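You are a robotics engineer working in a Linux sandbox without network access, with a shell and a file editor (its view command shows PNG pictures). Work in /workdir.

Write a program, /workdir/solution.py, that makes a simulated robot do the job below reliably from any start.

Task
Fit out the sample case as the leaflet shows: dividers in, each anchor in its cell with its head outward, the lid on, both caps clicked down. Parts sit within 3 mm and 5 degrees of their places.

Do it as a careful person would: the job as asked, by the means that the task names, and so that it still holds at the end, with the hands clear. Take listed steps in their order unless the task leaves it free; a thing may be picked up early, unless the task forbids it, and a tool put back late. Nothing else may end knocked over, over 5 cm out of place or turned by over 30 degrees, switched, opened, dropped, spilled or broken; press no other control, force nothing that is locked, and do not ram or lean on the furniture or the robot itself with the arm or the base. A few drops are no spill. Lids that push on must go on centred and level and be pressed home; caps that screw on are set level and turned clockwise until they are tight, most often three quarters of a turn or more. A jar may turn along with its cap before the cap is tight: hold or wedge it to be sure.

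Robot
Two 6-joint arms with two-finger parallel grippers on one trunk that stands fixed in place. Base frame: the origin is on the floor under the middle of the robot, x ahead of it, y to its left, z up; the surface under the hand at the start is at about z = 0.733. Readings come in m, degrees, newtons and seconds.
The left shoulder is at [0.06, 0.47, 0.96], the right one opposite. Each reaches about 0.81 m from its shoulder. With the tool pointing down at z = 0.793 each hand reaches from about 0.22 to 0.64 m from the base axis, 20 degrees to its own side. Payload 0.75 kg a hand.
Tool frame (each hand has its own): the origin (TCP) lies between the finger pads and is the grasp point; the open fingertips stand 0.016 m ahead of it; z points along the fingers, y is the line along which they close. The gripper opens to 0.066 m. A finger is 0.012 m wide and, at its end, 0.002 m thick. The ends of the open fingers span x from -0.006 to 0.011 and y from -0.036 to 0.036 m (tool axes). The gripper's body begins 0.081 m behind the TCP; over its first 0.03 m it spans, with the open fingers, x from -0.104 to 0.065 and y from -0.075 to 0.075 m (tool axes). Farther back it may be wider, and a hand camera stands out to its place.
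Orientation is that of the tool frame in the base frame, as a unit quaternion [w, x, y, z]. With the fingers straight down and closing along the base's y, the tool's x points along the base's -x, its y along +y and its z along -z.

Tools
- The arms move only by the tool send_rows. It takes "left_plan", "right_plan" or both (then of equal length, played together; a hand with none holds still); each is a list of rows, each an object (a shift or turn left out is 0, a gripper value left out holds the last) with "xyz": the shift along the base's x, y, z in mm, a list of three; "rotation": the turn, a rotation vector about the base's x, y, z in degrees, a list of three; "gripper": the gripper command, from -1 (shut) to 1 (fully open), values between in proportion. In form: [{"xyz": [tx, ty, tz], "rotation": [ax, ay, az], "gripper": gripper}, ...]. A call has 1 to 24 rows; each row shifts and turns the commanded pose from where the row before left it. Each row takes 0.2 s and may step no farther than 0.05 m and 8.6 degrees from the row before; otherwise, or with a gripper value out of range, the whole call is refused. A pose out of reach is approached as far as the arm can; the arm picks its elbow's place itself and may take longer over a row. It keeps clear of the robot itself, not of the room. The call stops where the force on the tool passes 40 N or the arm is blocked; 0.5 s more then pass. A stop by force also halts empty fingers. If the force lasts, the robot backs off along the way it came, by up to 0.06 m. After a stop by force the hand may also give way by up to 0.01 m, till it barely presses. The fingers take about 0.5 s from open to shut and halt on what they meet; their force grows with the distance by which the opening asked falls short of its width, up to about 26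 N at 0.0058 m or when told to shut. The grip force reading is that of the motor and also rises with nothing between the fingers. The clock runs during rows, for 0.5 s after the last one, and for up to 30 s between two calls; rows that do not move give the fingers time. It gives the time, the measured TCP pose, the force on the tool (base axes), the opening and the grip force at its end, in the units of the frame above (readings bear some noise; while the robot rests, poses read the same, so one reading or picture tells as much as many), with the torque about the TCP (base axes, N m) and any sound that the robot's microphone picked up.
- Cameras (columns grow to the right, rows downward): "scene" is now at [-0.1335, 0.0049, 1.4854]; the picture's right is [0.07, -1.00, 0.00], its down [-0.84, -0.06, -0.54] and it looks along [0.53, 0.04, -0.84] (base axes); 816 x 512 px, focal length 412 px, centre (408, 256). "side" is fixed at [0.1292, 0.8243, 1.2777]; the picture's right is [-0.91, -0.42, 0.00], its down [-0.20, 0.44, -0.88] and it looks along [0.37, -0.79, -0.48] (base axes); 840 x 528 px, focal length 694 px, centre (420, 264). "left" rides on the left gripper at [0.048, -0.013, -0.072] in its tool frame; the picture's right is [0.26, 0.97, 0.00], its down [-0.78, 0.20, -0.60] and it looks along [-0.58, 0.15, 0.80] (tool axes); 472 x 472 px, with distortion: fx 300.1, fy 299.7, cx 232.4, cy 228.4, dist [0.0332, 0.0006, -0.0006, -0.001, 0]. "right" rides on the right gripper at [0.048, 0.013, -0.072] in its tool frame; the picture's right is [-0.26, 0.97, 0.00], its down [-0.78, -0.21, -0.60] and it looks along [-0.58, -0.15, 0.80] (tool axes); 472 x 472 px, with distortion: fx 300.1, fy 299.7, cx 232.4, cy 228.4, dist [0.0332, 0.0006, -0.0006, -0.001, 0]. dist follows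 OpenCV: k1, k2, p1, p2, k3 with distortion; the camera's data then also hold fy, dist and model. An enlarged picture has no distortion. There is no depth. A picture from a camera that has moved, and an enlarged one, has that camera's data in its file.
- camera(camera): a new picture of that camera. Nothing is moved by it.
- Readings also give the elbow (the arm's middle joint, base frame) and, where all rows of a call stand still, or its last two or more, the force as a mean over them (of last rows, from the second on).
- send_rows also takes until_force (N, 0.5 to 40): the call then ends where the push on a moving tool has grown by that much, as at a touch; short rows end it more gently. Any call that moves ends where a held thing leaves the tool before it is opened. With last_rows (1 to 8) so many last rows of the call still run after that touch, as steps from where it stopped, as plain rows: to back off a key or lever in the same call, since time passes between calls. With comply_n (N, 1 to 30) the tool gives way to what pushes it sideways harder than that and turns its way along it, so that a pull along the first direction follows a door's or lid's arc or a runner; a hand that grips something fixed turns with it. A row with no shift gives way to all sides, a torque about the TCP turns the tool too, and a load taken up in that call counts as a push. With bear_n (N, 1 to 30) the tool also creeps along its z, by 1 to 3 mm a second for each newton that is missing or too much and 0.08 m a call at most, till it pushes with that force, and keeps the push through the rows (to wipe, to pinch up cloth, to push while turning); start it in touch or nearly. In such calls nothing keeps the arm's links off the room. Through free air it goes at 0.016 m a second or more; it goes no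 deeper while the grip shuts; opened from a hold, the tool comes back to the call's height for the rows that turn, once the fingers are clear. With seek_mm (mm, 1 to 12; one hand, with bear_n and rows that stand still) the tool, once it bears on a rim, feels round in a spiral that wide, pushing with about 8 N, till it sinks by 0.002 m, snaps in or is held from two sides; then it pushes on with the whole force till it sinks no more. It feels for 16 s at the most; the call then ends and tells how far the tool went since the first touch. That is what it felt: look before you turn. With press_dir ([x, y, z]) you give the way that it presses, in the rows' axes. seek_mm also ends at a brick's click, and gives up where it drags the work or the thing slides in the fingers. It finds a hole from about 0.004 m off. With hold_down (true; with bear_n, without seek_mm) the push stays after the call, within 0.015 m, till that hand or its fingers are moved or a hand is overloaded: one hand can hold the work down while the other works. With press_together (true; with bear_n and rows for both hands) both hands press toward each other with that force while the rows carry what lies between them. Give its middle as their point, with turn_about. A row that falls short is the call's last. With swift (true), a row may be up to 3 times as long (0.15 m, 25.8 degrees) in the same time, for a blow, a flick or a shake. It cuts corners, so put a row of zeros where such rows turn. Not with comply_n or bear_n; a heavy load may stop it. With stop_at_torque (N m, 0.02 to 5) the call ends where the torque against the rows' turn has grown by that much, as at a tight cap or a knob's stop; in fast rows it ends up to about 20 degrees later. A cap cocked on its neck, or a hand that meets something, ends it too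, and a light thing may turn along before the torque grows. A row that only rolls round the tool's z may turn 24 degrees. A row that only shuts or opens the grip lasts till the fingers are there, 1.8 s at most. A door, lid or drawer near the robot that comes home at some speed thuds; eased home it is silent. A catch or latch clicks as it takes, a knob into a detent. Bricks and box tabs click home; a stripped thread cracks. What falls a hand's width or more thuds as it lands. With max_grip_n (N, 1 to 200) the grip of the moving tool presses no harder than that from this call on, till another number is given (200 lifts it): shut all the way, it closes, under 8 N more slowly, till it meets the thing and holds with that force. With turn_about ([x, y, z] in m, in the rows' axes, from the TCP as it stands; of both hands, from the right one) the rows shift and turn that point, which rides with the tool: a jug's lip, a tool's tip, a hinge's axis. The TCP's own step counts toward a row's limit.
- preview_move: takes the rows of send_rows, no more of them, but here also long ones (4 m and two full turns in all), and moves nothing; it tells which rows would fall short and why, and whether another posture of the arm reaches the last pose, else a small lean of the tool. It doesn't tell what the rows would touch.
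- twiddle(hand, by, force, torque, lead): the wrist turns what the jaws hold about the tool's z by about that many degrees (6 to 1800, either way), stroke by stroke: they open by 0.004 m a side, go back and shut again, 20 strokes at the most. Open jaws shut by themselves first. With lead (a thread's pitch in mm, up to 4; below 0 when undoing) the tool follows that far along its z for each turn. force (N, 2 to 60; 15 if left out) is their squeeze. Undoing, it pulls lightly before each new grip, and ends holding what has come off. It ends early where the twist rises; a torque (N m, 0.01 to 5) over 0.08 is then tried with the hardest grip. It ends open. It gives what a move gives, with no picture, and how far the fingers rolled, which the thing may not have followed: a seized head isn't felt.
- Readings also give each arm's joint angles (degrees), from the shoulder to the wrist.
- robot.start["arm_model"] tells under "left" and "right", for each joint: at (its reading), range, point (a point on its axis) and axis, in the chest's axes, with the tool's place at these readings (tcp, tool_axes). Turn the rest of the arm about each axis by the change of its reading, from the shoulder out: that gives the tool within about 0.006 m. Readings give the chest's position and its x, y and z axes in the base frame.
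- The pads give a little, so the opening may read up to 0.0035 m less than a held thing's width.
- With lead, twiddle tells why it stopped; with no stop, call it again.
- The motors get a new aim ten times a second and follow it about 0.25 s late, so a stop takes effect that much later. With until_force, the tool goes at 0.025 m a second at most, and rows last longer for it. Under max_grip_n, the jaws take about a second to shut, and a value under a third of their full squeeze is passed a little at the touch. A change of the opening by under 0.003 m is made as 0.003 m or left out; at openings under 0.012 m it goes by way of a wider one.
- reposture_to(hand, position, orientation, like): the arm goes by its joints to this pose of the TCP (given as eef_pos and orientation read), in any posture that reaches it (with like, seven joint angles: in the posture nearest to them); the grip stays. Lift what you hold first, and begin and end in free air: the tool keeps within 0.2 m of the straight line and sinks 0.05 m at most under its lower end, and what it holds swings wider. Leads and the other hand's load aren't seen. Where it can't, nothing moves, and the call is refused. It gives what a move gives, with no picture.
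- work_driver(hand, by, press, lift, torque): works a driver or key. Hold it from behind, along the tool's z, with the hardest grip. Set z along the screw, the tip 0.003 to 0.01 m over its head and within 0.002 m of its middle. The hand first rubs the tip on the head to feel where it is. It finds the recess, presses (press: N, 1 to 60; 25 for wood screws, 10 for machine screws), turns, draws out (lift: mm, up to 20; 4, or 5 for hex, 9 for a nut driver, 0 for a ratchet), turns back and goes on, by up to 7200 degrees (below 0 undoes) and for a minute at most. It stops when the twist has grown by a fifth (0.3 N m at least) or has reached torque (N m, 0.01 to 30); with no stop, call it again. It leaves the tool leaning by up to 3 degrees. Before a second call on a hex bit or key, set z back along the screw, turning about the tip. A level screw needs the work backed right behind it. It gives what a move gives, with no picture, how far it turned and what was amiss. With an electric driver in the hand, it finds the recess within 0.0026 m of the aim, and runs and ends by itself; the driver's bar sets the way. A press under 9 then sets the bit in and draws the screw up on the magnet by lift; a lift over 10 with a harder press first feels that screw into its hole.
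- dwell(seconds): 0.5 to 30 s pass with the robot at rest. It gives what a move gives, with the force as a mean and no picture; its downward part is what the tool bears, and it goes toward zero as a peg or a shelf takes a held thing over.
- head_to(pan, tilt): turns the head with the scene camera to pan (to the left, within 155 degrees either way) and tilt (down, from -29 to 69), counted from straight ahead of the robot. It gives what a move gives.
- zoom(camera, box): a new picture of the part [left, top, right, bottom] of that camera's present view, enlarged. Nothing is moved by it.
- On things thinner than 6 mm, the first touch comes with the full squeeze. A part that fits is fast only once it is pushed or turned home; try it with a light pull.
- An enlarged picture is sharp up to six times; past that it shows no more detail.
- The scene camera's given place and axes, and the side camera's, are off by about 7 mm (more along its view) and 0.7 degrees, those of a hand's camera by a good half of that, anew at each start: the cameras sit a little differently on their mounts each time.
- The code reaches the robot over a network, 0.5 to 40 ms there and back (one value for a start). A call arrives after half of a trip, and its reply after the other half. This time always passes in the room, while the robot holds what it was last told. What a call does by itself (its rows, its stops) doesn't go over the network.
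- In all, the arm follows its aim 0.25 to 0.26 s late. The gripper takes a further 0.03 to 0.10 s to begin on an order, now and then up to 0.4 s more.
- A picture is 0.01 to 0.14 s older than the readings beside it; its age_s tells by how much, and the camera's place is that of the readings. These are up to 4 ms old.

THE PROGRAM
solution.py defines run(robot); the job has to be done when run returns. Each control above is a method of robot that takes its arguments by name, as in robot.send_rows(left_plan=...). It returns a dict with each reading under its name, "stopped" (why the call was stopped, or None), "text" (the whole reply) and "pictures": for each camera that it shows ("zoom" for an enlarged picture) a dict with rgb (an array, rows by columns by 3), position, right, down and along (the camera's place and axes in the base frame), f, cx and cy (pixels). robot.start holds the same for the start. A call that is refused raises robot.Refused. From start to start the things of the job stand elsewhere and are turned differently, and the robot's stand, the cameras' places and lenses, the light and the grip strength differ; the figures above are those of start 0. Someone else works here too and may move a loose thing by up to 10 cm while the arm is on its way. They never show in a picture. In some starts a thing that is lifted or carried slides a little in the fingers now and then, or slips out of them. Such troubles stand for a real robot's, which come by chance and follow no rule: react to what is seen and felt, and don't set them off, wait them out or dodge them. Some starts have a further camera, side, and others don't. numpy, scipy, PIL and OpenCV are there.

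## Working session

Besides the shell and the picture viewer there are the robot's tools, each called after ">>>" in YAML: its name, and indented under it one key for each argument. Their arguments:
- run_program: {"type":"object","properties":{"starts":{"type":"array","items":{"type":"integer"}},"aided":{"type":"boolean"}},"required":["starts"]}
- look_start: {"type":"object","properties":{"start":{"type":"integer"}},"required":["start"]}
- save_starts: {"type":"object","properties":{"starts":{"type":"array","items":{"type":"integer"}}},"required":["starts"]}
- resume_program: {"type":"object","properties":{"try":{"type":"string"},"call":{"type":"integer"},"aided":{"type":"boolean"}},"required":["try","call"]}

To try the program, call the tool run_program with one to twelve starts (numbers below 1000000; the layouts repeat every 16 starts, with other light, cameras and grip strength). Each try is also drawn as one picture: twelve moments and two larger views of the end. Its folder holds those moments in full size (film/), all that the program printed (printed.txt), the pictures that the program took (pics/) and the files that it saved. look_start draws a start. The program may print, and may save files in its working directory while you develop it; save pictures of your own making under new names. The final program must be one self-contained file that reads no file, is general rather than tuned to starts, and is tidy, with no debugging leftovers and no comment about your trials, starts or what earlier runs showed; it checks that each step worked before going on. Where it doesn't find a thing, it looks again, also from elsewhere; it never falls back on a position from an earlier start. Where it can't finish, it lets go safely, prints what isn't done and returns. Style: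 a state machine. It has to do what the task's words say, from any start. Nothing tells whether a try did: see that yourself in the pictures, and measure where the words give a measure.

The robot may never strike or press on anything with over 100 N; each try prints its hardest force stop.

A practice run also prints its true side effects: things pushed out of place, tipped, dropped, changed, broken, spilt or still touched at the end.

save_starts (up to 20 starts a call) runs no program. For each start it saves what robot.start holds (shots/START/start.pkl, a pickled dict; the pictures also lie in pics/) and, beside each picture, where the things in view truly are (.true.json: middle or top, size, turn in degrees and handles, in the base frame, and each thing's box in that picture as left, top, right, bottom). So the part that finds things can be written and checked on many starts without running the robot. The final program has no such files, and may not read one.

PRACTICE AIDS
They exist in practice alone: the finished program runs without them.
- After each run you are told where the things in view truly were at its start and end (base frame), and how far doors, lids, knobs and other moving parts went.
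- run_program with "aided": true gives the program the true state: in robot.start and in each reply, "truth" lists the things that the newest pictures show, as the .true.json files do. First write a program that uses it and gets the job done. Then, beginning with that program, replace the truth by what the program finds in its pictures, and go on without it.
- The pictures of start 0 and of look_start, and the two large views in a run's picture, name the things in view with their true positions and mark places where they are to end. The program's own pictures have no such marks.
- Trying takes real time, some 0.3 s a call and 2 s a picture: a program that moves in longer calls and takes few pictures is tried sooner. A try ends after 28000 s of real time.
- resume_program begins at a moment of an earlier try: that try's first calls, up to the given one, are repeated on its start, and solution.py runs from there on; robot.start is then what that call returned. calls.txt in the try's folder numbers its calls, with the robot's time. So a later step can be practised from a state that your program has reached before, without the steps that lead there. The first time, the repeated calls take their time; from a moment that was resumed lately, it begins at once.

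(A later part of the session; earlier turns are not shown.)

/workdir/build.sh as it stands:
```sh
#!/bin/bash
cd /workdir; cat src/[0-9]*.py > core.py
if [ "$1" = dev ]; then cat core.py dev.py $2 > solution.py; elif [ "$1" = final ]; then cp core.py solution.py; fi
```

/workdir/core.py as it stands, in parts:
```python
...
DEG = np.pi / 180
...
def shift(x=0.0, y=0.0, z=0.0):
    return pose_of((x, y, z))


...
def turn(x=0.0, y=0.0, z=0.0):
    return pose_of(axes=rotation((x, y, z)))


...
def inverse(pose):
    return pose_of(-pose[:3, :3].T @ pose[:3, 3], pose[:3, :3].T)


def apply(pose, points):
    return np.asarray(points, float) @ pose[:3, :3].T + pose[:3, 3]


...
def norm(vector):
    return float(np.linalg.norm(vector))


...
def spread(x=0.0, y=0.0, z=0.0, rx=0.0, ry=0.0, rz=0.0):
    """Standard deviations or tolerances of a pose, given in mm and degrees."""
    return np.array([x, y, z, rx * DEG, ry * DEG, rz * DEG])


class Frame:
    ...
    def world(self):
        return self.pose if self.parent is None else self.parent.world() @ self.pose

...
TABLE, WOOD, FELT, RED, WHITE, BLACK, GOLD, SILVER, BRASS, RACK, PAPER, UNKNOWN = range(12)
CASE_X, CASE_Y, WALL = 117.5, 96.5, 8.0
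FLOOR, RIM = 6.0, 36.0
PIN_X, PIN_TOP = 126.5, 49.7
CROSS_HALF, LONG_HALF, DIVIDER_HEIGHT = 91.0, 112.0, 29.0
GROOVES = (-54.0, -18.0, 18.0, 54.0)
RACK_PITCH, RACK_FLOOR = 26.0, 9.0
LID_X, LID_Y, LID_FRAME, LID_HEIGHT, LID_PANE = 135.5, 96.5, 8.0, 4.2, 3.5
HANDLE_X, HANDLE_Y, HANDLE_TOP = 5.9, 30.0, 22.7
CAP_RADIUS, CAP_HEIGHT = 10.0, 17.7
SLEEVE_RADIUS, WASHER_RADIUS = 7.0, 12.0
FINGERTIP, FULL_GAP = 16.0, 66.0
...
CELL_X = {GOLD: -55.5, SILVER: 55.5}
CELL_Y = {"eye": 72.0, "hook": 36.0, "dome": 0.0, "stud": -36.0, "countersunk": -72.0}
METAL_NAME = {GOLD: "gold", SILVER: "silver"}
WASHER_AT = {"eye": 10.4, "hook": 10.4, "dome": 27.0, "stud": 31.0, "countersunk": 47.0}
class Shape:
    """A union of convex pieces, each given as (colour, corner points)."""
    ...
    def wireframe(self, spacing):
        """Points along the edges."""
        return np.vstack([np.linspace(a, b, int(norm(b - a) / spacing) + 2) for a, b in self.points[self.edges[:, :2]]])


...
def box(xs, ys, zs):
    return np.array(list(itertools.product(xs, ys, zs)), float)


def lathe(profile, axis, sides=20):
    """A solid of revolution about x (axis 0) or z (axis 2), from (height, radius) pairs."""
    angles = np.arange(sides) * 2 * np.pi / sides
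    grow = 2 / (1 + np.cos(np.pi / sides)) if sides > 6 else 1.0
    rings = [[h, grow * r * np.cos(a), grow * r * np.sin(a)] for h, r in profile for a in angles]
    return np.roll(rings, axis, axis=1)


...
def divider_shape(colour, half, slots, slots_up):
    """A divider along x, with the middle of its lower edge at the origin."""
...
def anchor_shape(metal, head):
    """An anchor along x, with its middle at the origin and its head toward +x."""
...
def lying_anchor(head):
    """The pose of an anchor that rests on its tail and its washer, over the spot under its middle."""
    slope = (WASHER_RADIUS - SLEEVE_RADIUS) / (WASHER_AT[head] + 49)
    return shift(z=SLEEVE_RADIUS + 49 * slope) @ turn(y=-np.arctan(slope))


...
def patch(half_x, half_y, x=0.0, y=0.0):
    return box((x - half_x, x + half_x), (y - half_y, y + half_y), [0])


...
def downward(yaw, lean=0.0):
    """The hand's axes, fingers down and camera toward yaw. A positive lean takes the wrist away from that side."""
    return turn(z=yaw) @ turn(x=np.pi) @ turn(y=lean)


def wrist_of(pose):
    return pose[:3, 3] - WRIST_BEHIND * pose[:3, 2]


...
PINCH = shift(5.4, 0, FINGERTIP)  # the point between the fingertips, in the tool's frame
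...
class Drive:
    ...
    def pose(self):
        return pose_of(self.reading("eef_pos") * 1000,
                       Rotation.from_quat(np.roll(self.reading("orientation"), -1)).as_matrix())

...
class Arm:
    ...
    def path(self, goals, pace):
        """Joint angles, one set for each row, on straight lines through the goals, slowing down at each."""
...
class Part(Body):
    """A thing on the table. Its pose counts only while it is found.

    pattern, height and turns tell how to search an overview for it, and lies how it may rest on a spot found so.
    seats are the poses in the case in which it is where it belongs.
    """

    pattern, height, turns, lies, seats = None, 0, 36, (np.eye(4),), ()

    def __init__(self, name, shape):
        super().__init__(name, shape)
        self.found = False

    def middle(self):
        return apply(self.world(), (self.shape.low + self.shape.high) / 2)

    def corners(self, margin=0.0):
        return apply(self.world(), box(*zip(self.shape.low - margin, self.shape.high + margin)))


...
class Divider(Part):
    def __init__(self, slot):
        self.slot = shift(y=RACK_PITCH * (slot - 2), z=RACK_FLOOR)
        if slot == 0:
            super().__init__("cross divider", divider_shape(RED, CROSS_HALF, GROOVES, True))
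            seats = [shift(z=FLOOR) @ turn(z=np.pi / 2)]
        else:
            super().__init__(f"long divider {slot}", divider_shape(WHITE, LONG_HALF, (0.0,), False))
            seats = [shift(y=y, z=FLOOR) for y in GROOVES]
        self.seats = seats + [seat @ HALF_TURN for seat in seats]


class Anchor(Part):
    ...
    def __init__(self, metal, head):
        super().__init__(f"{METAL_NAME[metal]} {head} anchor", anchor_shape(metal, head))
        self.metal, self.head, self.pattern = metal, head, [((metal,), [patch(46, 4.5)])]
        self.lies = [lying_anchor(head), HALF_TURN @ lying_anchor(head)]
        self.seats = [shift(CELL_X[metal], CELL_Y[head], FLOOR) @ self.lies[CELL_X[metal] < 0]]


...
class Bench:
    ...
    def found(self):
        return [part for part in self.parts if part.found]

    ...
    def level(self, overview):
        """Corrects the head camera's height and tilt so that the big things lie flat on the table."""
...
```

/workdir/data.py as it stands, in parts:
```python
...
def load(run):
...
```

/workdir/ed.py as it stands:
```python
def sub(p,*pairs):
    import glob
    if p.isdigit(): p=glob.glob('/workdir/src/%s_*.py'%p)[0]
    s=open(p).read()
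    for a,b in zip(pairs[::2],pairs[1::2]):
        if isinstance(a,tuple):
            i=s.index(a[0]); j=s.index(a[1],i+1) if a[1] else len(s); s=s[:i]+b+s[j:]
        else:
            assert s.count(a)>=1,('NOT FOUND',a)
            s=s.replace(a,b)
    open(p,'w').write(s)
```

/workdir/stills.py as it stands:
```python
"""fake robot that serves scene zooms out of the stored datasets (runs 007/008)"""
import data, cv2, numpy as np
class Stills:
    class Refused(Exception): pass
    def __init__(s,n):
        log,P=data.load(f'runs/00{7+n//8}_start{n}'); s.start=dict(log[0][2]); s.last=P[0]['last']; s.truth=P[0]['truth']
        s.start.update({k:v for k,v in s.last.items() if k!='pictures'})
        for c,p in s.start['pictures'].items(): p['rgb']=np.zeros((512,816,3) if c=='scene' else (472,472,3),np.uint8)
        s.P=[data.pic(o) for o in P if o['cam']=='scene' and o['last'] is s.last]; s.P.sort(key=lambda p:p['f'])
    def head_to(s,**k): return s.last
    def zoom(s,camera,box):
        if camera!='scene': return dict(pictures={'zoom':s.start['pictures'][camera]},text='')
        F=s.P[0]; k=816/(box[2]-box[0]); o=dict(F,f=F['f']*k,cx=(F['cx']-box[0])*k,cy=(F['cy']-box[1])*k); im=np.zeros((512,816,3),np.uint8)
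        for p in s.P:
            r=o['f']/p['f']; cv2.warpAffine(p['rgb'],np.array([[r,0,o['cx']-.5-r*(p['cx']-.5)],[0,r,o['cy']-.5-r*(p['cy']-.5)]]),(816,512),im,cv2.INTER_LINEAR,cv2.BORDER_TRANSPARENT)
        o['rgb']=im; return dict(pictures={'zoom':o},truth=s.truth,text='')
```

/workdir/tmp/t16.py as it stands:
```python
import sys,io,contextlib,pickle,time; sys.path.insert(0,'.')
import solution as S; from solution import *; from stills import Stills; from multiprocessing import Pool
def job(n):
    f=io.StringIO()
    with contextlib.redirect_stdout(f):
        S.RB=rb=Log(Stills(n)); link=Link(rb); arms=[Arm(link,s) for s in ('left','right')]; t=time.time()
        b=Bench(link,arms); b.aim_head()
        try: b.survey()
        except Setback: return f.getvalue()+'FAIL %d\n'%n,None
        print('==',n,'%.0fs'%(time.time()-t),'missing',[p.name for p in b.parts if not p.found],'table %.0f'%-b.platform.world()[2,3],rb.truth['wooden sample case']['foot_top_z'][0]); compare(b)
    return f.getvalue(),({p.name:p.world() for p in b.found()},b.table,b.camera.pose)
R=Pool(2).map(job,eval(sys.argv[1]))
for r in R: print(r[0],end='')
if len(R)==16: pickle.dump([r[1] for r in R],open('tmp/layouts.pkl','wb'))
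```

>>> run_program:
  starts: [3,10]
  aided: true

```text
start 3: the program ran to its end; ended at 92 s after 80 calls; force stops 0; side effects: none; picture: runs/011_start3/film.png
truly, at the start (base frame, m): wooden sample case middle [0.529, -0.036, 0.762], turned -91.0 degrees; red cross divider middle [0.327, -0.387, 0.76], turned -67.0 degrees; white long divider middle [0.351, -0.377, 0.76], turned -67.0 degrees; white long divider middle [0.375, -0.366, 0.76], turned -67.0 degrees; white long divider middle [0.399, -0.356, 0.76], turned -67.0 degrees; white long divider middle [0.423, -0.346, 0.76], turned -67.0 degrees; gold countersunk anchor middle [0.501, 0.344, 0.746], turned 91.0 degrees; gold stud anchor middle [0.378, 0.142, 0.747], turned 68.0 degrees; gold dome anchor middle [0.646, 0.213, 0.747], turned -100.0 degrees; gold hook anchor middle [0.442, 0.227, 0.748], turned 95.0 degrees; gold eye anchor middle [0.323, 0.352, 0.748], turned 92.0 degrees; silver countersunk anchor middle [0.374, 0.327, 0.746], turned -79.0 degrees; silver stud anchor middle [0.59, 0.207, 0.747], turned 94.0 degrees; silver dome anchor middle [0.297, 0.166, 0.747], turned -90.0 degrees; silver hook anchor middle [0.529, 0.227, 0.748], turned -76.0 degrees; silver eye anchor middle [0.433, 0.346, 0.748], turned 102.0 degrees
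truly, at the end (base frame, m): wooden sample case middle [0.529, -0.036, 0.762], turned -91.0 degrees; red cross divider middle [0.327, -0.387, 0.76], turned -67.0 degrees; white long divider middle [0.351, -0.377, 0.76], turned -67.0 degrees; white long divider middle [0.375, -0.366, 0.76], turned -67.0 degrees; white long divider middle [0.399, -0.356, 0.76], turned -67.0 degrees; white long divider middle [0.423, -0.346, 0.76], turned -67.0 degrees; gold countersunk anchor middle [0.501, 0.344, 0.746], turned 91.0 degrees; gold stud anchor middle [0.378, 0.142, 0.747], turned 68.0 degrees; gold dome anchor middle [0.646, 0.213, 0.747], turned -100.0 degrees; gold hook anchor middle [0.442, 0.227, 0.748], turned 95.0 degrees; gold eye anchor middle [0.323, 0.352, 0.748], turned 92.0 degrees; silver countersunk anchor middle [0.374, 0.327, 0.746], turned -79.0 degrees; silver stud anchor middle [0.59, 0.207, 0.747], turned 94.0 degrees; silver dome anchor middle [0.297, 0.166, 0.747], turned -90.0 degrees; silver hook anchor middle [0.529, 0.227, 0.748], turned -76.0 degrees; silver eye anchor middle [0.433, 0.346, 0.748], turned 102.0 degrees

start 10: the program ran to its end; ended at 93 s after 80 calls; force stops 0; side effects: none; picture: runs/011_start10/film.png
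truly, at the start (base frame, m): wooden sample case middle [0.477, 0.011, 0.751], turned -97.0 degrees; red cross divider middle [0.252, -0.318, 0.749], turned -84.0 degrees; white long divider middle [0.278, -0.315, 0.749], turned -84.0 degrees; white long divider middle [0.304, -0.312, 0.749], turned -84.0 degrees; white long divider middle [0.329, -0.309, 0.749], turned -84.0 degrees; white long divider middle [0.355, -0.307, 0.749], turned -84.0 degrees; gold countersunk anchor middle [0.552, 0.37, 0.735], turned 97.0 degrees; gold stud anchor middle [0.297, 0.148, 0.736], turned 72.0 degrees; gold dome anchor middle [0.696, 0.27, 0.736], turned -76.0 degrees; gold hook anchor middle [0.47, 0.243, 0.737], turned 97.0 degrees; gold eye anchor middle [0.345, 0.419, 0.737], turned 80.0 degrees; silver countersunk anchor middle [0.444, 0.4, 0.735], turned -86.0 degrees; silver stud anchor middle [0.614, 0.208, 0.736], turned 62.0 degrees; silver dome anchor middle [0.332, 0.269, 0.736], turned -99.0 degrees; silver hook anchor middle [0.55, 0.207, 0.737], turned -98.0 degrees; silver eye anchor middle [0.494, 0.37, 0.737], turned 83.0 degrees
truly, at the end (base frame, m): wooden sample case middle [0.477, 0.011, 0.751], turned -97.0 degrees; red cross divider middle [0.252, -0.318, 0.749], turned -84.0 degrees; white long divider middle [0.278, -0.315, 0.749], turned -84.0 degrees; white long divider middle [0.304, -0.312, 0.749], turned -84.0 degrees; white long divider middle [0.329, -0.309, 0.749], turned -84.0 degrees; white long divider middle [0.355, -0.307, 0.749], turned -84.0 degrees; gold countersunk anchor middle [0.552, 0.37, 0.735], turned 97.0 degrees; gold stud anchor middle [0.297, 0.148, 0.736], turned 72.0 degrees; gold dome anchor middle [0.696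, 0.27, 0.736], turned -76.0 degrees; gold hook anchor middle [0.47, 0.243, 0.737], turned 97.0 degrees; gold eye anchor middle [0.345, 0.419, 0.737], turned 80.0 degrees; silver countersunk anchor middle [0.444, 0.4, 0.735], turned -86.0 degrees; silver stud anchor middle [0.614, 0.208, 0.736], turned 62.0 degrees; silver dome anchor middle [0.332, 0.269, 0.736], turned -99.0 degrees; silver hook anchor middle [0.55, 0.207, 0.737], turned -98.0 degrees; silver eye anchor middle [0.494, 0.37, 0.737], turned 83.0 degrees
```

```bash
cd /workdir && for s in 3 10; do cut -c1-150 runs/011_start$s/printed.txt | grep -v "^ *$"; done; ls runs/011_start3 | tr '\n' ' '
```

```text
   3    4 [ 0.4  -0.2  -3.7   0.23  0.69 -0.46]
   4    8 [-0.2   0.5  -3.    0.11  0.69 -0.11]
  24    9 vs truth: mm [0.6 0.3 0.7 0.5 0.5 0.5 0.5 0.4 0.1 0.8] deg [ 0. -0.  0.  0. -0.  0.  0. -0.  0. -0.]
  24    9 missing [] table 730.8272248791023 [0.737, 0.787]
  25   23 miss [-0.2   0.7   0.7  -0.46  0.05  0.67]
  26   23 cam True [-12.71   4.91   9.38  -0.38  -0.11  -0.2 ]
  28   23 look left 0.72 0.94 [ 0.45  0.1   0.08 -0.01  0.19 -0.  ]
  28   23    change [-1.55 10.01  0.36  1.69  4.4  -1.02]
  29   29 miss [ 1.79 -0.49  0.48  0.33 -0.15  0.2 ]
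  31   29 look left 0.88 0.94 [ 0.16  0.45 -0.74 -0.05  0.01 -0.05]
  31   29    change [ 0.35  1.61 -1.76 -0.11 -0.08 -0.16]
  32   33 miss [ 0.3   0.21  0.56 -0.03 -0.07 -0.1 ]
  34   33 look left 0.82 0.96 [ 0.16  0.64 -0.36  0.24  0.15 -0.03]
  34   33    change [-0.19  1.23  0.08  0.44  0.26  0.02]
  34   33 [-0.32  0.42  0.82  0.09  2.92 -2.23 10.42  4.92  3.13  0.07 -0.02 -0.23 -0.6   0.02 -0.19]
  36   40 miss [ 0.27  0.51  1.99 -0.06 -0.02  0.01]
  38   40 look left 0.88 0.97 [-0.17 -0.59 -0.34 -0.14  0.04 -0.02]
  38   40    change [-0.99 -2.17  0.07 -0.46 -0.11 -0.03]
  39   42 miss [-0.79  0.02  1.02 -0.08 -0.16  0.08]
  41   42 look left 0.88 0.97 [-0.06 -0.72 -0.24 -0.13  0.14 -0.14]
  41   42    change [ 0.16 -0.37  0.18  0.02  0.13 -0.17]
  42   44 miss [-0.44 -0.65  1.32  0.    0.04 -0.26]
  44   44 look left 0.88 0.96 [-0.09 -0.73 -0.29 -0.16  0.08 -0.04]
  44   44    change [ 0.02  0.01 -0.07 -0.05 -0.08  0.15]
  45   46 miss [-0.36 -0.82  1.06 -0.05 -0.04 -0.12]
  47   46 look left 0.89 0.97 [-0.1  -0.6  -0.2  -0.12  0.09 -0.14]
  47   46    change [-0.05  0.22  0.12  0.06  0.01 -0.16]
  48   48 miss [ 0.62 -0.13  1.45  0.12 -0.2   0.34]
  50   48 look left 0.9 0.97 [-0.09 -0.67 -0.32 -0.12  0.08 -0.09]
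  50   48    change [ 0.05 -0.11 -0.19  0.   -0.02  0.07]
  53   59 miss [ 0.2  -1.2   0.6   0.46 -0.29  0.22]
  54   59 cam True [-3.9   1.68  2.71  0.32  0.08 -0.13]
  56   59 look right 0.96 0.97 [-0.02 -0.04 -0.05  0.06  0.01  0.01]
  56   59    change [-5.1   6.17 -6.7   2.85  0.92  0.2 ]
  57   66 miss [-0.09 -0.13  0.45 -0.12 -0.09  0.02]
  59   66 look right 0.88 0.99 [ 0.49 -0.04 -0.1  -0.19 -0.14  0.06]
  59   66    change [ 4.26  0.49 -0.33 -0.29 -0.51 -0.02]
  60   71 miss [-0.31 -0.52  0.36 -0.3  -0.26  0.08]
  62   71 look right 0.93 0.99 [-0.32 -0.96 -0.29 -0.12 -0.14  0.05]
  62   71    change [-1.34 -1.86 -0.35 -0.   -0.02  0.03]
  62   71 [-0.45  0.1   0.39  2.55 -1.21 -1.92 -1.17  2.56 -1.17  0.05 -0.04 -0.26 -0.91  0.17 -0.16]
  64   78 miss [-0.65 -0.47 -0.14 -0.27  0.38  0.03]
  66   78 look right 0.91 0.97 [-0.27  0.2   0.53  0.15 -0.12  0.  ]
  66   78    change [-0.3   1.82  1.49  0.39 -0.02 -0.02]
  67   80 miss [-0.65  1.11  1.04  0.18  0.12 -0.11]
  69   80 look right 0.91 0.97 [-0.13  0.29  0.53  0.11 -0.02  0.12]
  69   80    change [ 0.14  0.19 -0.01 -0.06  0.12  0.17]
  70   82 miss [ 0.13  0.41  0.28 -0.22  0.13 -0.03]
  72   82 look right 0.9 0.98 [-0.3  -0.08  0.68  0.2  -0.2   0.06]
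  72   82    change [-0.05 -0.54  0.31  0.13 -0.22 -0.08]
  73   84 miss [-0.37 -1.05 -0.62 -0.17 -0.02 -0.06]
  75   84 look right 0.91 0.98 [-0.17  0.13  0.75  0.13 -0.03  0.01]
  75   84    change [-0.01  0.11  0.04 -0.1   0.22 -0.08]
  76   85 miss [-0.32  0.42  1.06  0.05  0.1   0.17]
  78   85 look right 0.89 0.98 [-0.12  0.18  0.62  0.19 -0.    0.08]
  78   85    change [-0.01  0.18 -0.12  0.08  0.03  0.1 ]
  80   92 END wall 89 cpu 20
   3    5 [ 0.3  -0.3  -3.1   0.23  0.69  0.11]
   4    9 [-1.7  -1.   -4.5   0.    0.57  0.11]
  24   10 vs truth: mm [0.7 0.3 0.4 1.  0.4 0.8 0.9 0.5 1.  5.1] deg [-0. -0. -0. -0.  0.  0.  0.  0.  0. -0.]
  24   10 missing [] table 720.6822273501333 [0.726, 0.776]
  25   24 miss [-0.5   1.   -0.8  -0.45  0.01 -0.08]
  26   24 cam True [ 5.52  0.92 -0.79 -0.11  0.02 -0.32]
  28   24 look left 0.81 0.9 [ 0.1  -0.11  0.07  0.03  0.02  0.01]
  28   24    change [ 10.83 -11.     6.98   0.63  -0.45  -0.28]
  29   29 miss [ 1.39 -0.51  1.52 -0.   -0.34 -0.1 ]
  31   29 look left 0.9 0.92 [ 0.64  0.28  0.06  0.14  0.03 -0.  ]
  31   29    change [ 2.86  1.66 -0.01  0.31 -0.01  0.19]
  32   34 miss [-0.3  -1.28  0.7  -0.06 -0.06 -0.12]
  34   34 look left 0.85 0.93 [-0.07  0.54  0.18  0.2   0.08 -0.02]
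  34   34    change [-1.1   1.2   0.2   0.15  0.13 -0.03]
  34   34 [ 0.17 -0.16  0.22 -0.79  0.12  0.75  8.81 -6.87  5.44  0.04 -0.03 -0.48 -1.04 -0.21 -0.32]
  36   41 miss [-1.13  0.38  0.04  0.11  0.15  0.07]
  38   41 look left 0.97 0.94 [-0.12 -0.89  0.24  0.03 -0.05  0.07]
  38   41    change [ 0.04 -2.81  0.34 -0.2  -0.18  0.07]
  39   43 miss [-2.47 -0.82  0.88 -0.09 -0.03  0.14]
  41   43 look left 0.97 0.95 [-0.09 -0.89  0.29  0.07 -0.05  0.02]
  41   43    change [ 0.15 -0.04  0.05  0.06 -0.   -0.07]
  42   44 miss [-1.53 -0.67  0.03 -0.03 -0.05 -0.09]
  44   44 look left 0.97 0.94 [-0.18 -0.91  0.37  0.1  -0.06  0.09]
  44   44    change [-0.27  0.05  0.1   0.03  0.01  0.09]
  45   46 miss [-0.49 -0.54  1.13  0.17 -0.03  0.08]
  47   46 look left 0.98 0.94 [-0.18 -0.96  0.17  0.05 -0.04  0.07]
  47   46    change [-0.11 -0.12 -0.28 -0.07  0.03 -0.02]
  48   48 miss [-0.52  0.43 -0.16  0.08  0.14 -0.2 ]
  50   48 look left 0.96 0.95 [-0.23 -0.81  0.38  0.1  -0.11  0.08]
  50   48    change [ 0.08  0.35  0.29  0.07 -0.1   0.02]
  53   59 miss [ 0.9   0.8   2.6   0.46 -0.    0.  ]
  54   59 cam True [-4.59  0.5  -2.77  0.08 -0.12 -0.22]
  56   59 look right 0.9 0.92 [ 0.21 -0.15  0.09  0.07  0.08  0.01]
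  56   59    change [ 5.1  -7.37  3.21  2.2   1.78  0.63]
  57   67 miss [ 1.05 -0.06  1.06 -0.16 -0.1  -0.14]
  59   67 look right 0.95 0.93 [ 0.16 -0.6  -0.11  0.01 -0.21 -0.02]
  59   67    change [ 1.92 -1.54 -0.54 -0.1  -0.67 -0.26]
  60   71 miss [-0.54 -0.6  -0.54 -0.3  -0.08  0.19]
  62   71 look right 0.83 0.94 [-0.16 -1.    0.11  0.02 -0.12 -0.06]
  62   71    change [-0.49 -1.74  0.32  0.02  0.06 -0.08]
  62   71 [-0.94 -0.28  0.56  2.26 -0.48 -2.77  8.42 -6.75  5.72  0.04 -0.02 -0.15 -0.91 -0.29 -0.3 ]
  64   79 miss [ 0.73 -0.76 -1.36 -0.34  0.25 -0.08]
  66   79 look right 0.94 0.95 [-0.35  0.64  0.09  0.06 -0.01  0.11]
  66   79    change [-1.11  2.73  0.22  0.1   0.11  0.26]
  67   81 miss [ 0.01  0.74 -0.26 -0.19  0.11  0.14]
  69   81 look right 0.95 0.95 [-0.4   0.66  0.23  0.06 -0.02  0.1 ]
  69   81    change [-0.15  0.06  0.24  0.01 -0.01 -0.01]
  70   82 miss [-0.14  0.8  -0.02 -0.18  0.1   0.13]
  72   82 look right 0.94 0.95 [-0.39  0.65  0.23  0.06 -0.02  0.11]
  72   82    change [ 0.01 -0.01  0.    0.    0.01  0.01]
  73   84 miss [ 0.03  0.75 -0.31 -0.04 -0.14  0.49]
  75   84 look right 0.94 0.96 [-0.32  0.55  0.17  0.04 -0.    0.08]
  75   84    change [ 0.24 -0.29 -0.13 -0.03  0.02 -0.05]
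  76   86 miss [ 0.02 -0.26 -0.74  0.01  0.   -0.05]
  78   86 look right 0.94 0.95 [-0.42  0.64  0.21 -0.05  0.    0.13]
  78   86    change [-0.31  0.2  -0.01 -0.12  0.01  0.09]
  80   93 END wall 90 cpu 20
calls.txt film film.png log.pkl o0028.jpg o0031.jpg o0034.jpg o0038.jpg o0041.jpg o0044.jpg o0047.jpg o0050.jpg o0056.jpg o0059.jpg o0062.jpg o0066.jpg o0069.jpg o0072.jpg o0075.jpg o0078.jpg pics printed.txt solution.py 
```

View /workdir/runs/011_start10/o0034.jpg

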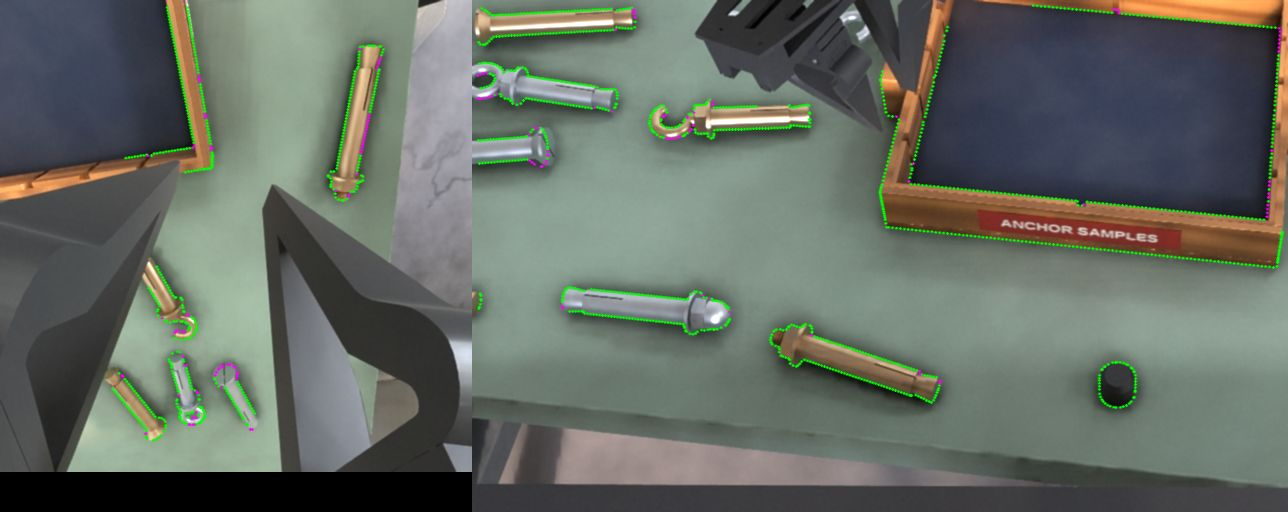

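```bash
cd /workdir
python3 - <<'E'
import pickle
L=pickle.load(open('/workdir/runs/011_start10/log.pkl','rb'))
print([(n,round(o['wall'],1)) for n,k,o in L[25:40]]); print(L[39][2]['text'])
E
```

```text
[('send_rows', 2.2), ('zoom', 0.7), ('zoom', 0.4), ('zoom', 0.6), ('send_rows', 2.3), ('zoom', 0.6), ('zoom', 0.7), ('send_rows', 1.7), ('zoom', 0.5), ('zoom', 0.6), ('send_rows', 2.5), ('send_rows', 0.9), ('zoom', 0.6), ('zoom', 0.6), ('send_rows', 0.7)]
time: 42.8
left_eef_pos: [0.3692, 0.071, 0.7971]
left_orientation: [0.102, 0.633, 0.762, -0.089]
left_force: [6.3, -8.4, -4.7]
left_mean force: [6.34, -8.58, -4.34]
left_wrist_torque: [0.04, 0.14, 0.08]
left_finger_gap: 0.0301
left_finger_force: 0.0
left_joint angles: [49.0, 34.9, 0.0, 92.5, 12.7, 40.0, -39.4]
left_elbow: [0.2051, 0.3039, 1.1721]
right_eef_pos: [0.2683, -0.551, 1.0285]
right_orientation: [-0.005, -0.001, 1.0, 0.0]
right_force: [-5.5, 2.9, -4.4]
right_mean force: [-5.25, 3.89, -4.93]
right_wrist_torque: [-0.07, -0.04, -0.08]
right_finger_gap: 0.0301
right_finger_force: 0.1
right_joint angles: [-21.0, -25.0, 0.0, 120.5, -0.3, 85.1, -21.1]
right_elbow: [-0.0079, -0.4441, 1.257]
left joints allow a turn about the tool's z of: [130.0, -210.0]
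chest position: [-0.0, -0.0001, 0.9599]
chest axes: [[1.0, 0.0, 0.0], [0.0, 1.0, 0.0], [0.0, 0.0, 1.0]]
head pan, tilt: [0.1, 52.0]
```

```bash
cd /workdir && cat > src/70_parts.py <<'E'
# ---------------------------------------------------------------------------------------------- parts

HALF_TURN = turn(z=np.pi)

Grasp = collections.namedtuple("Grasp", "pose width gap cost")
Grasp.__doc__ = "The hand's pose in a part's frame, the part's width there, the opening to come with, and a handicap."


def pinch(point, yaw, lean=0, tilt=0, depth=3.0):
    """The hand's pose with its fingertips a little past a point. Angles in degrees.

    It leans about the line along which it closes; a tilt takes that line out of the level.
    """
    return (shift(*point) @ downward(yaw * DEG) @ turn(x=tilt * DEG) @ turn(y=lean * DEG)
            @ shift(z=depth) @ inverse(PINCH))


class Part(Body):
    """A thing on the table. Its pose counts only while it is found.

    pattern, height and turns tell how to search an overview for it, and lies how it may rest on a spot found so.
    seats are the poses in the case in which it is where it belongs. play is how far a look may correct its pose.
    """

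    pattern, height, turns, lies, seats = None, 0, 36, (np.eye(4),), ()
    play = spread(0.5, 0.5, rz=0.5)

    def __init__(self, name, shape):
        super().__init__(name, shape)
        self.found = False
        self.bounds = Shape([(UNKNOWN, box(*zip(shape.low, shape.high)))]).wireframe(15)

    def middle(self):
        return apply(self.world(), (self.shape.low + self.shape.high) / 2)

    def corners(self, margin=0.0):
        return apply(self.world(), box(*zip(self.shape.low - margin, self.shape.high + margin)))

    def ends(self):
        """The points of the part that must be right when it goes into its seat."""
        return np.array([[self.shape.low[0], 0, 0], [self.shape.high[0], 0, 0]])

    def grasps(self, final):
        """The ways to take it: for putting it into its seat if final, else for setting it down elsewhere."""
        return []

    def hand_for(self, seat, grasp):
        """The pose of a hand that holds the part so, when the part is in its seat."""
        return seat @ grasp


class Leaflet(Part):
    pattern = [(range(WOOD, PAPER), [patch(222, 40)])]
    lies = [turn(z=k * np.pi / 2) @ shift(x=-40) for k in (-1, 1)]


class Case(Part):
    pattern, height = [((FELT,), [patch(CASE_X - 14, CASE_Y - 14)])], 21
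    lies = (np.eye(4), turn(z=np.pi / 2))

    def grasps(self, final):
        spots = [((x, k * (CASE_Y - WALL / 2)), 0) for x in (-80, -50, -20, 20, 50, 80) for k in (-1, 1)]
        spots += [((k * (CASE_X - WALL / 2), y), 90) for y in (-66, -38, 38, 66) for k in (-1, 1)]
        return [Grasp(pinch((*point, RIM - 15), yaw + flip, lean), WALL, 26, abs(lean) / 100)
                for point, yaw in spots for flip in (0, 180) for lean in (-25, -12, 0, 12, 25, 38)]

    @staticmethod
    def distances(points):
        """How far points of the case's frame lie outside its outline, seen from above."""
        sizes = np.abs(points[..., :2])
        return np.minimum(*[np.linalg.norm(np.maximum(sizes - half, 0), axis=-1)
                            for half in ([CASE_X, CASE_Y], [PIN_X + 9, 12])])


class Rack(Part):
    pattern, height = [((RED,), [patch(CROSS_HALF, 9, y=-52)]), ((WHITE,), [patch(LONG_HALF, 48, y=13)])], 22


class Divider(Part):
    play = spread(0.5, 0.1, rx=0.3, rz=0.05)

    def __init__(self, slot):
        self.slot, self.cross = shift(y=RACK_PITCH * (slot - 2), z=RACK_FLOOR), slot == 0
        if self.cross:
            super().__init__("cross divider", divider_shape(RED, CROSS_HALF, GROOVES, True))
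            seats = [shift(z=FLOOR) @ turn(z=np.pi / 2)]
        else:
            super().__init__(f"long divider {slot}", divider_shape(WHITE, LONG_HALF, (0.0,), False))
            seats = [shift(y=y, z=FLOOR) for y in GROOVES]
        self.seats = seats + [seat @ HALF_TURN for seat in seats]

    def grasps(self, final):
        return [Grasp(pinch((x, 0, DIVIDER_HEIGHT - 11), yaw, lean), 3, 17, abs(lean) / 60 + abs(x) / 100)
                for x in ((0, -36, 36) if self.cross else (-20, 20, -40, 40))
                for yaw in (0, 180) for lean in (0, -10, 10, -20, 20, 30)]


class Anchor(Part):
    height, turns = 10, 24

    def __init__(self, metal, head):
        super().__init__(f"{METAL_NAME[metal]} {head} anchor", anchor_shape(metal, head))
        self.metal, self.head, self.pattern = metal, head, [((metal,), [patch(46, 4.5)])]
        self.round = head not in ("eye", "hook")
        self.lies = [lying_anchor(head), HALF_TURN @ lying_anchor(head)]
        self.seats = [shift(CELL_X[metal], CELL_Y[head], FLOOR) @ self.lies[CELL_X[metal] < 0]]

    def grasps(self, final):
        point = (min(0, WASHER_AT[self.head] - 21), 0, 0)
        leans = (0, -9, 9, -17, 17, -24, 24, 32) if final else (0, -12, 12, -24, 24, -34, 34, 44, 52)
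        tilts = (0,) if final and not self.round else (0, -15, 15, -28, 28, -36, 36)
        return [Grasp(pinch(point, yaw, lean, tilt, 3.5 - abs(tilt) / 30), 2 * SLEEVE_RADIUS, 30 - abs(tilt) / 4,
                      abs(lean) / 100 + abs(tilt) / 30) for yaw in (0, 180) for lean in leans for tilt in tilts]

    def hand_for(self, seat, grasp):
        """The fingers fit into a cell only without tilt, so the anchor is rolled to suit them."""
        return seat @ turn(x=-np.arctan(grasp[2, 1] / grasp[1, 1])) @ grasp


class Lid(Part):
    pattern = [((RED,), [patch(LID_X, 2, y=k * (LID_Y - 4)) for k in (-1, 1)]
                + [patch(2, LID_Y, x=k * (LID_X - 4)) for k in (-1, 1)])]
    height, turns = 3, 90
    seats = (shift(z=RIM), shift(z=RIM) @ HALF_TURN)

    def grasps(self, final):
        ways = [(90, 2 * HANDLE_X, 32, 0), (0, 2 * HANDLE_Y, FULL_GAP, 1)]
        return [Grasp(pinch((0, 0, HANDLE_TOP - 9), yaw + flip, lean), width, gap, cost + abs(lean) / 60)
                for yaw, width, gap, cost in ways for flip in (0, 180) for lean in (0, -10, 10, -20, 20, -30, 30, 42)]


class Cap(Part):
    pattern, height, turns = [((BLACK,), [lathe([(0, 8)], 2)])], 10, 1
    seats = [shift(x=k * PIN_X, z=RIM + LID_PANE) @ turn(z=yaw * DEG) for k in (-1, 1) for yaw in range(0, 360, 30)]
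    play = spread(0.5, 0.5)

    def grasps(self, final):
        return [Grasp(pinch((0, 0, 10), yaw, lean), 2 * CAP_RADIUS, 36, abs(lean) / 50)
                for yaw in range(0, 360, 15) for lean in ((0, -12, 12, 22) if final else (0, -20, 20, -35, 35, 45, 53))]


E
python3 - <<'E'
from ed import sub
sub('10',"import copy\n","import collections\nimport copy\n")
E
python3 - <<'E'
import sys; sys.path.insert(0,'/workdir')
import os; os.system('/workdir/build.sh')
from core import *
for lean in (-30,30):
    P=pinch((0,0,0),0,lean); print(lean,wrist_of(P).round(),apply(P,[[48,0,-72],[-118,0,-86]]).round())
E
```

```text
-30 [102.   0. 187.] [[ 79.   0.  52.]
 [-57.   0. 147.]]
30 [-111.    0.  182.] [[  -6.    0.   95.]
 [-156.    0.   24.]]
```

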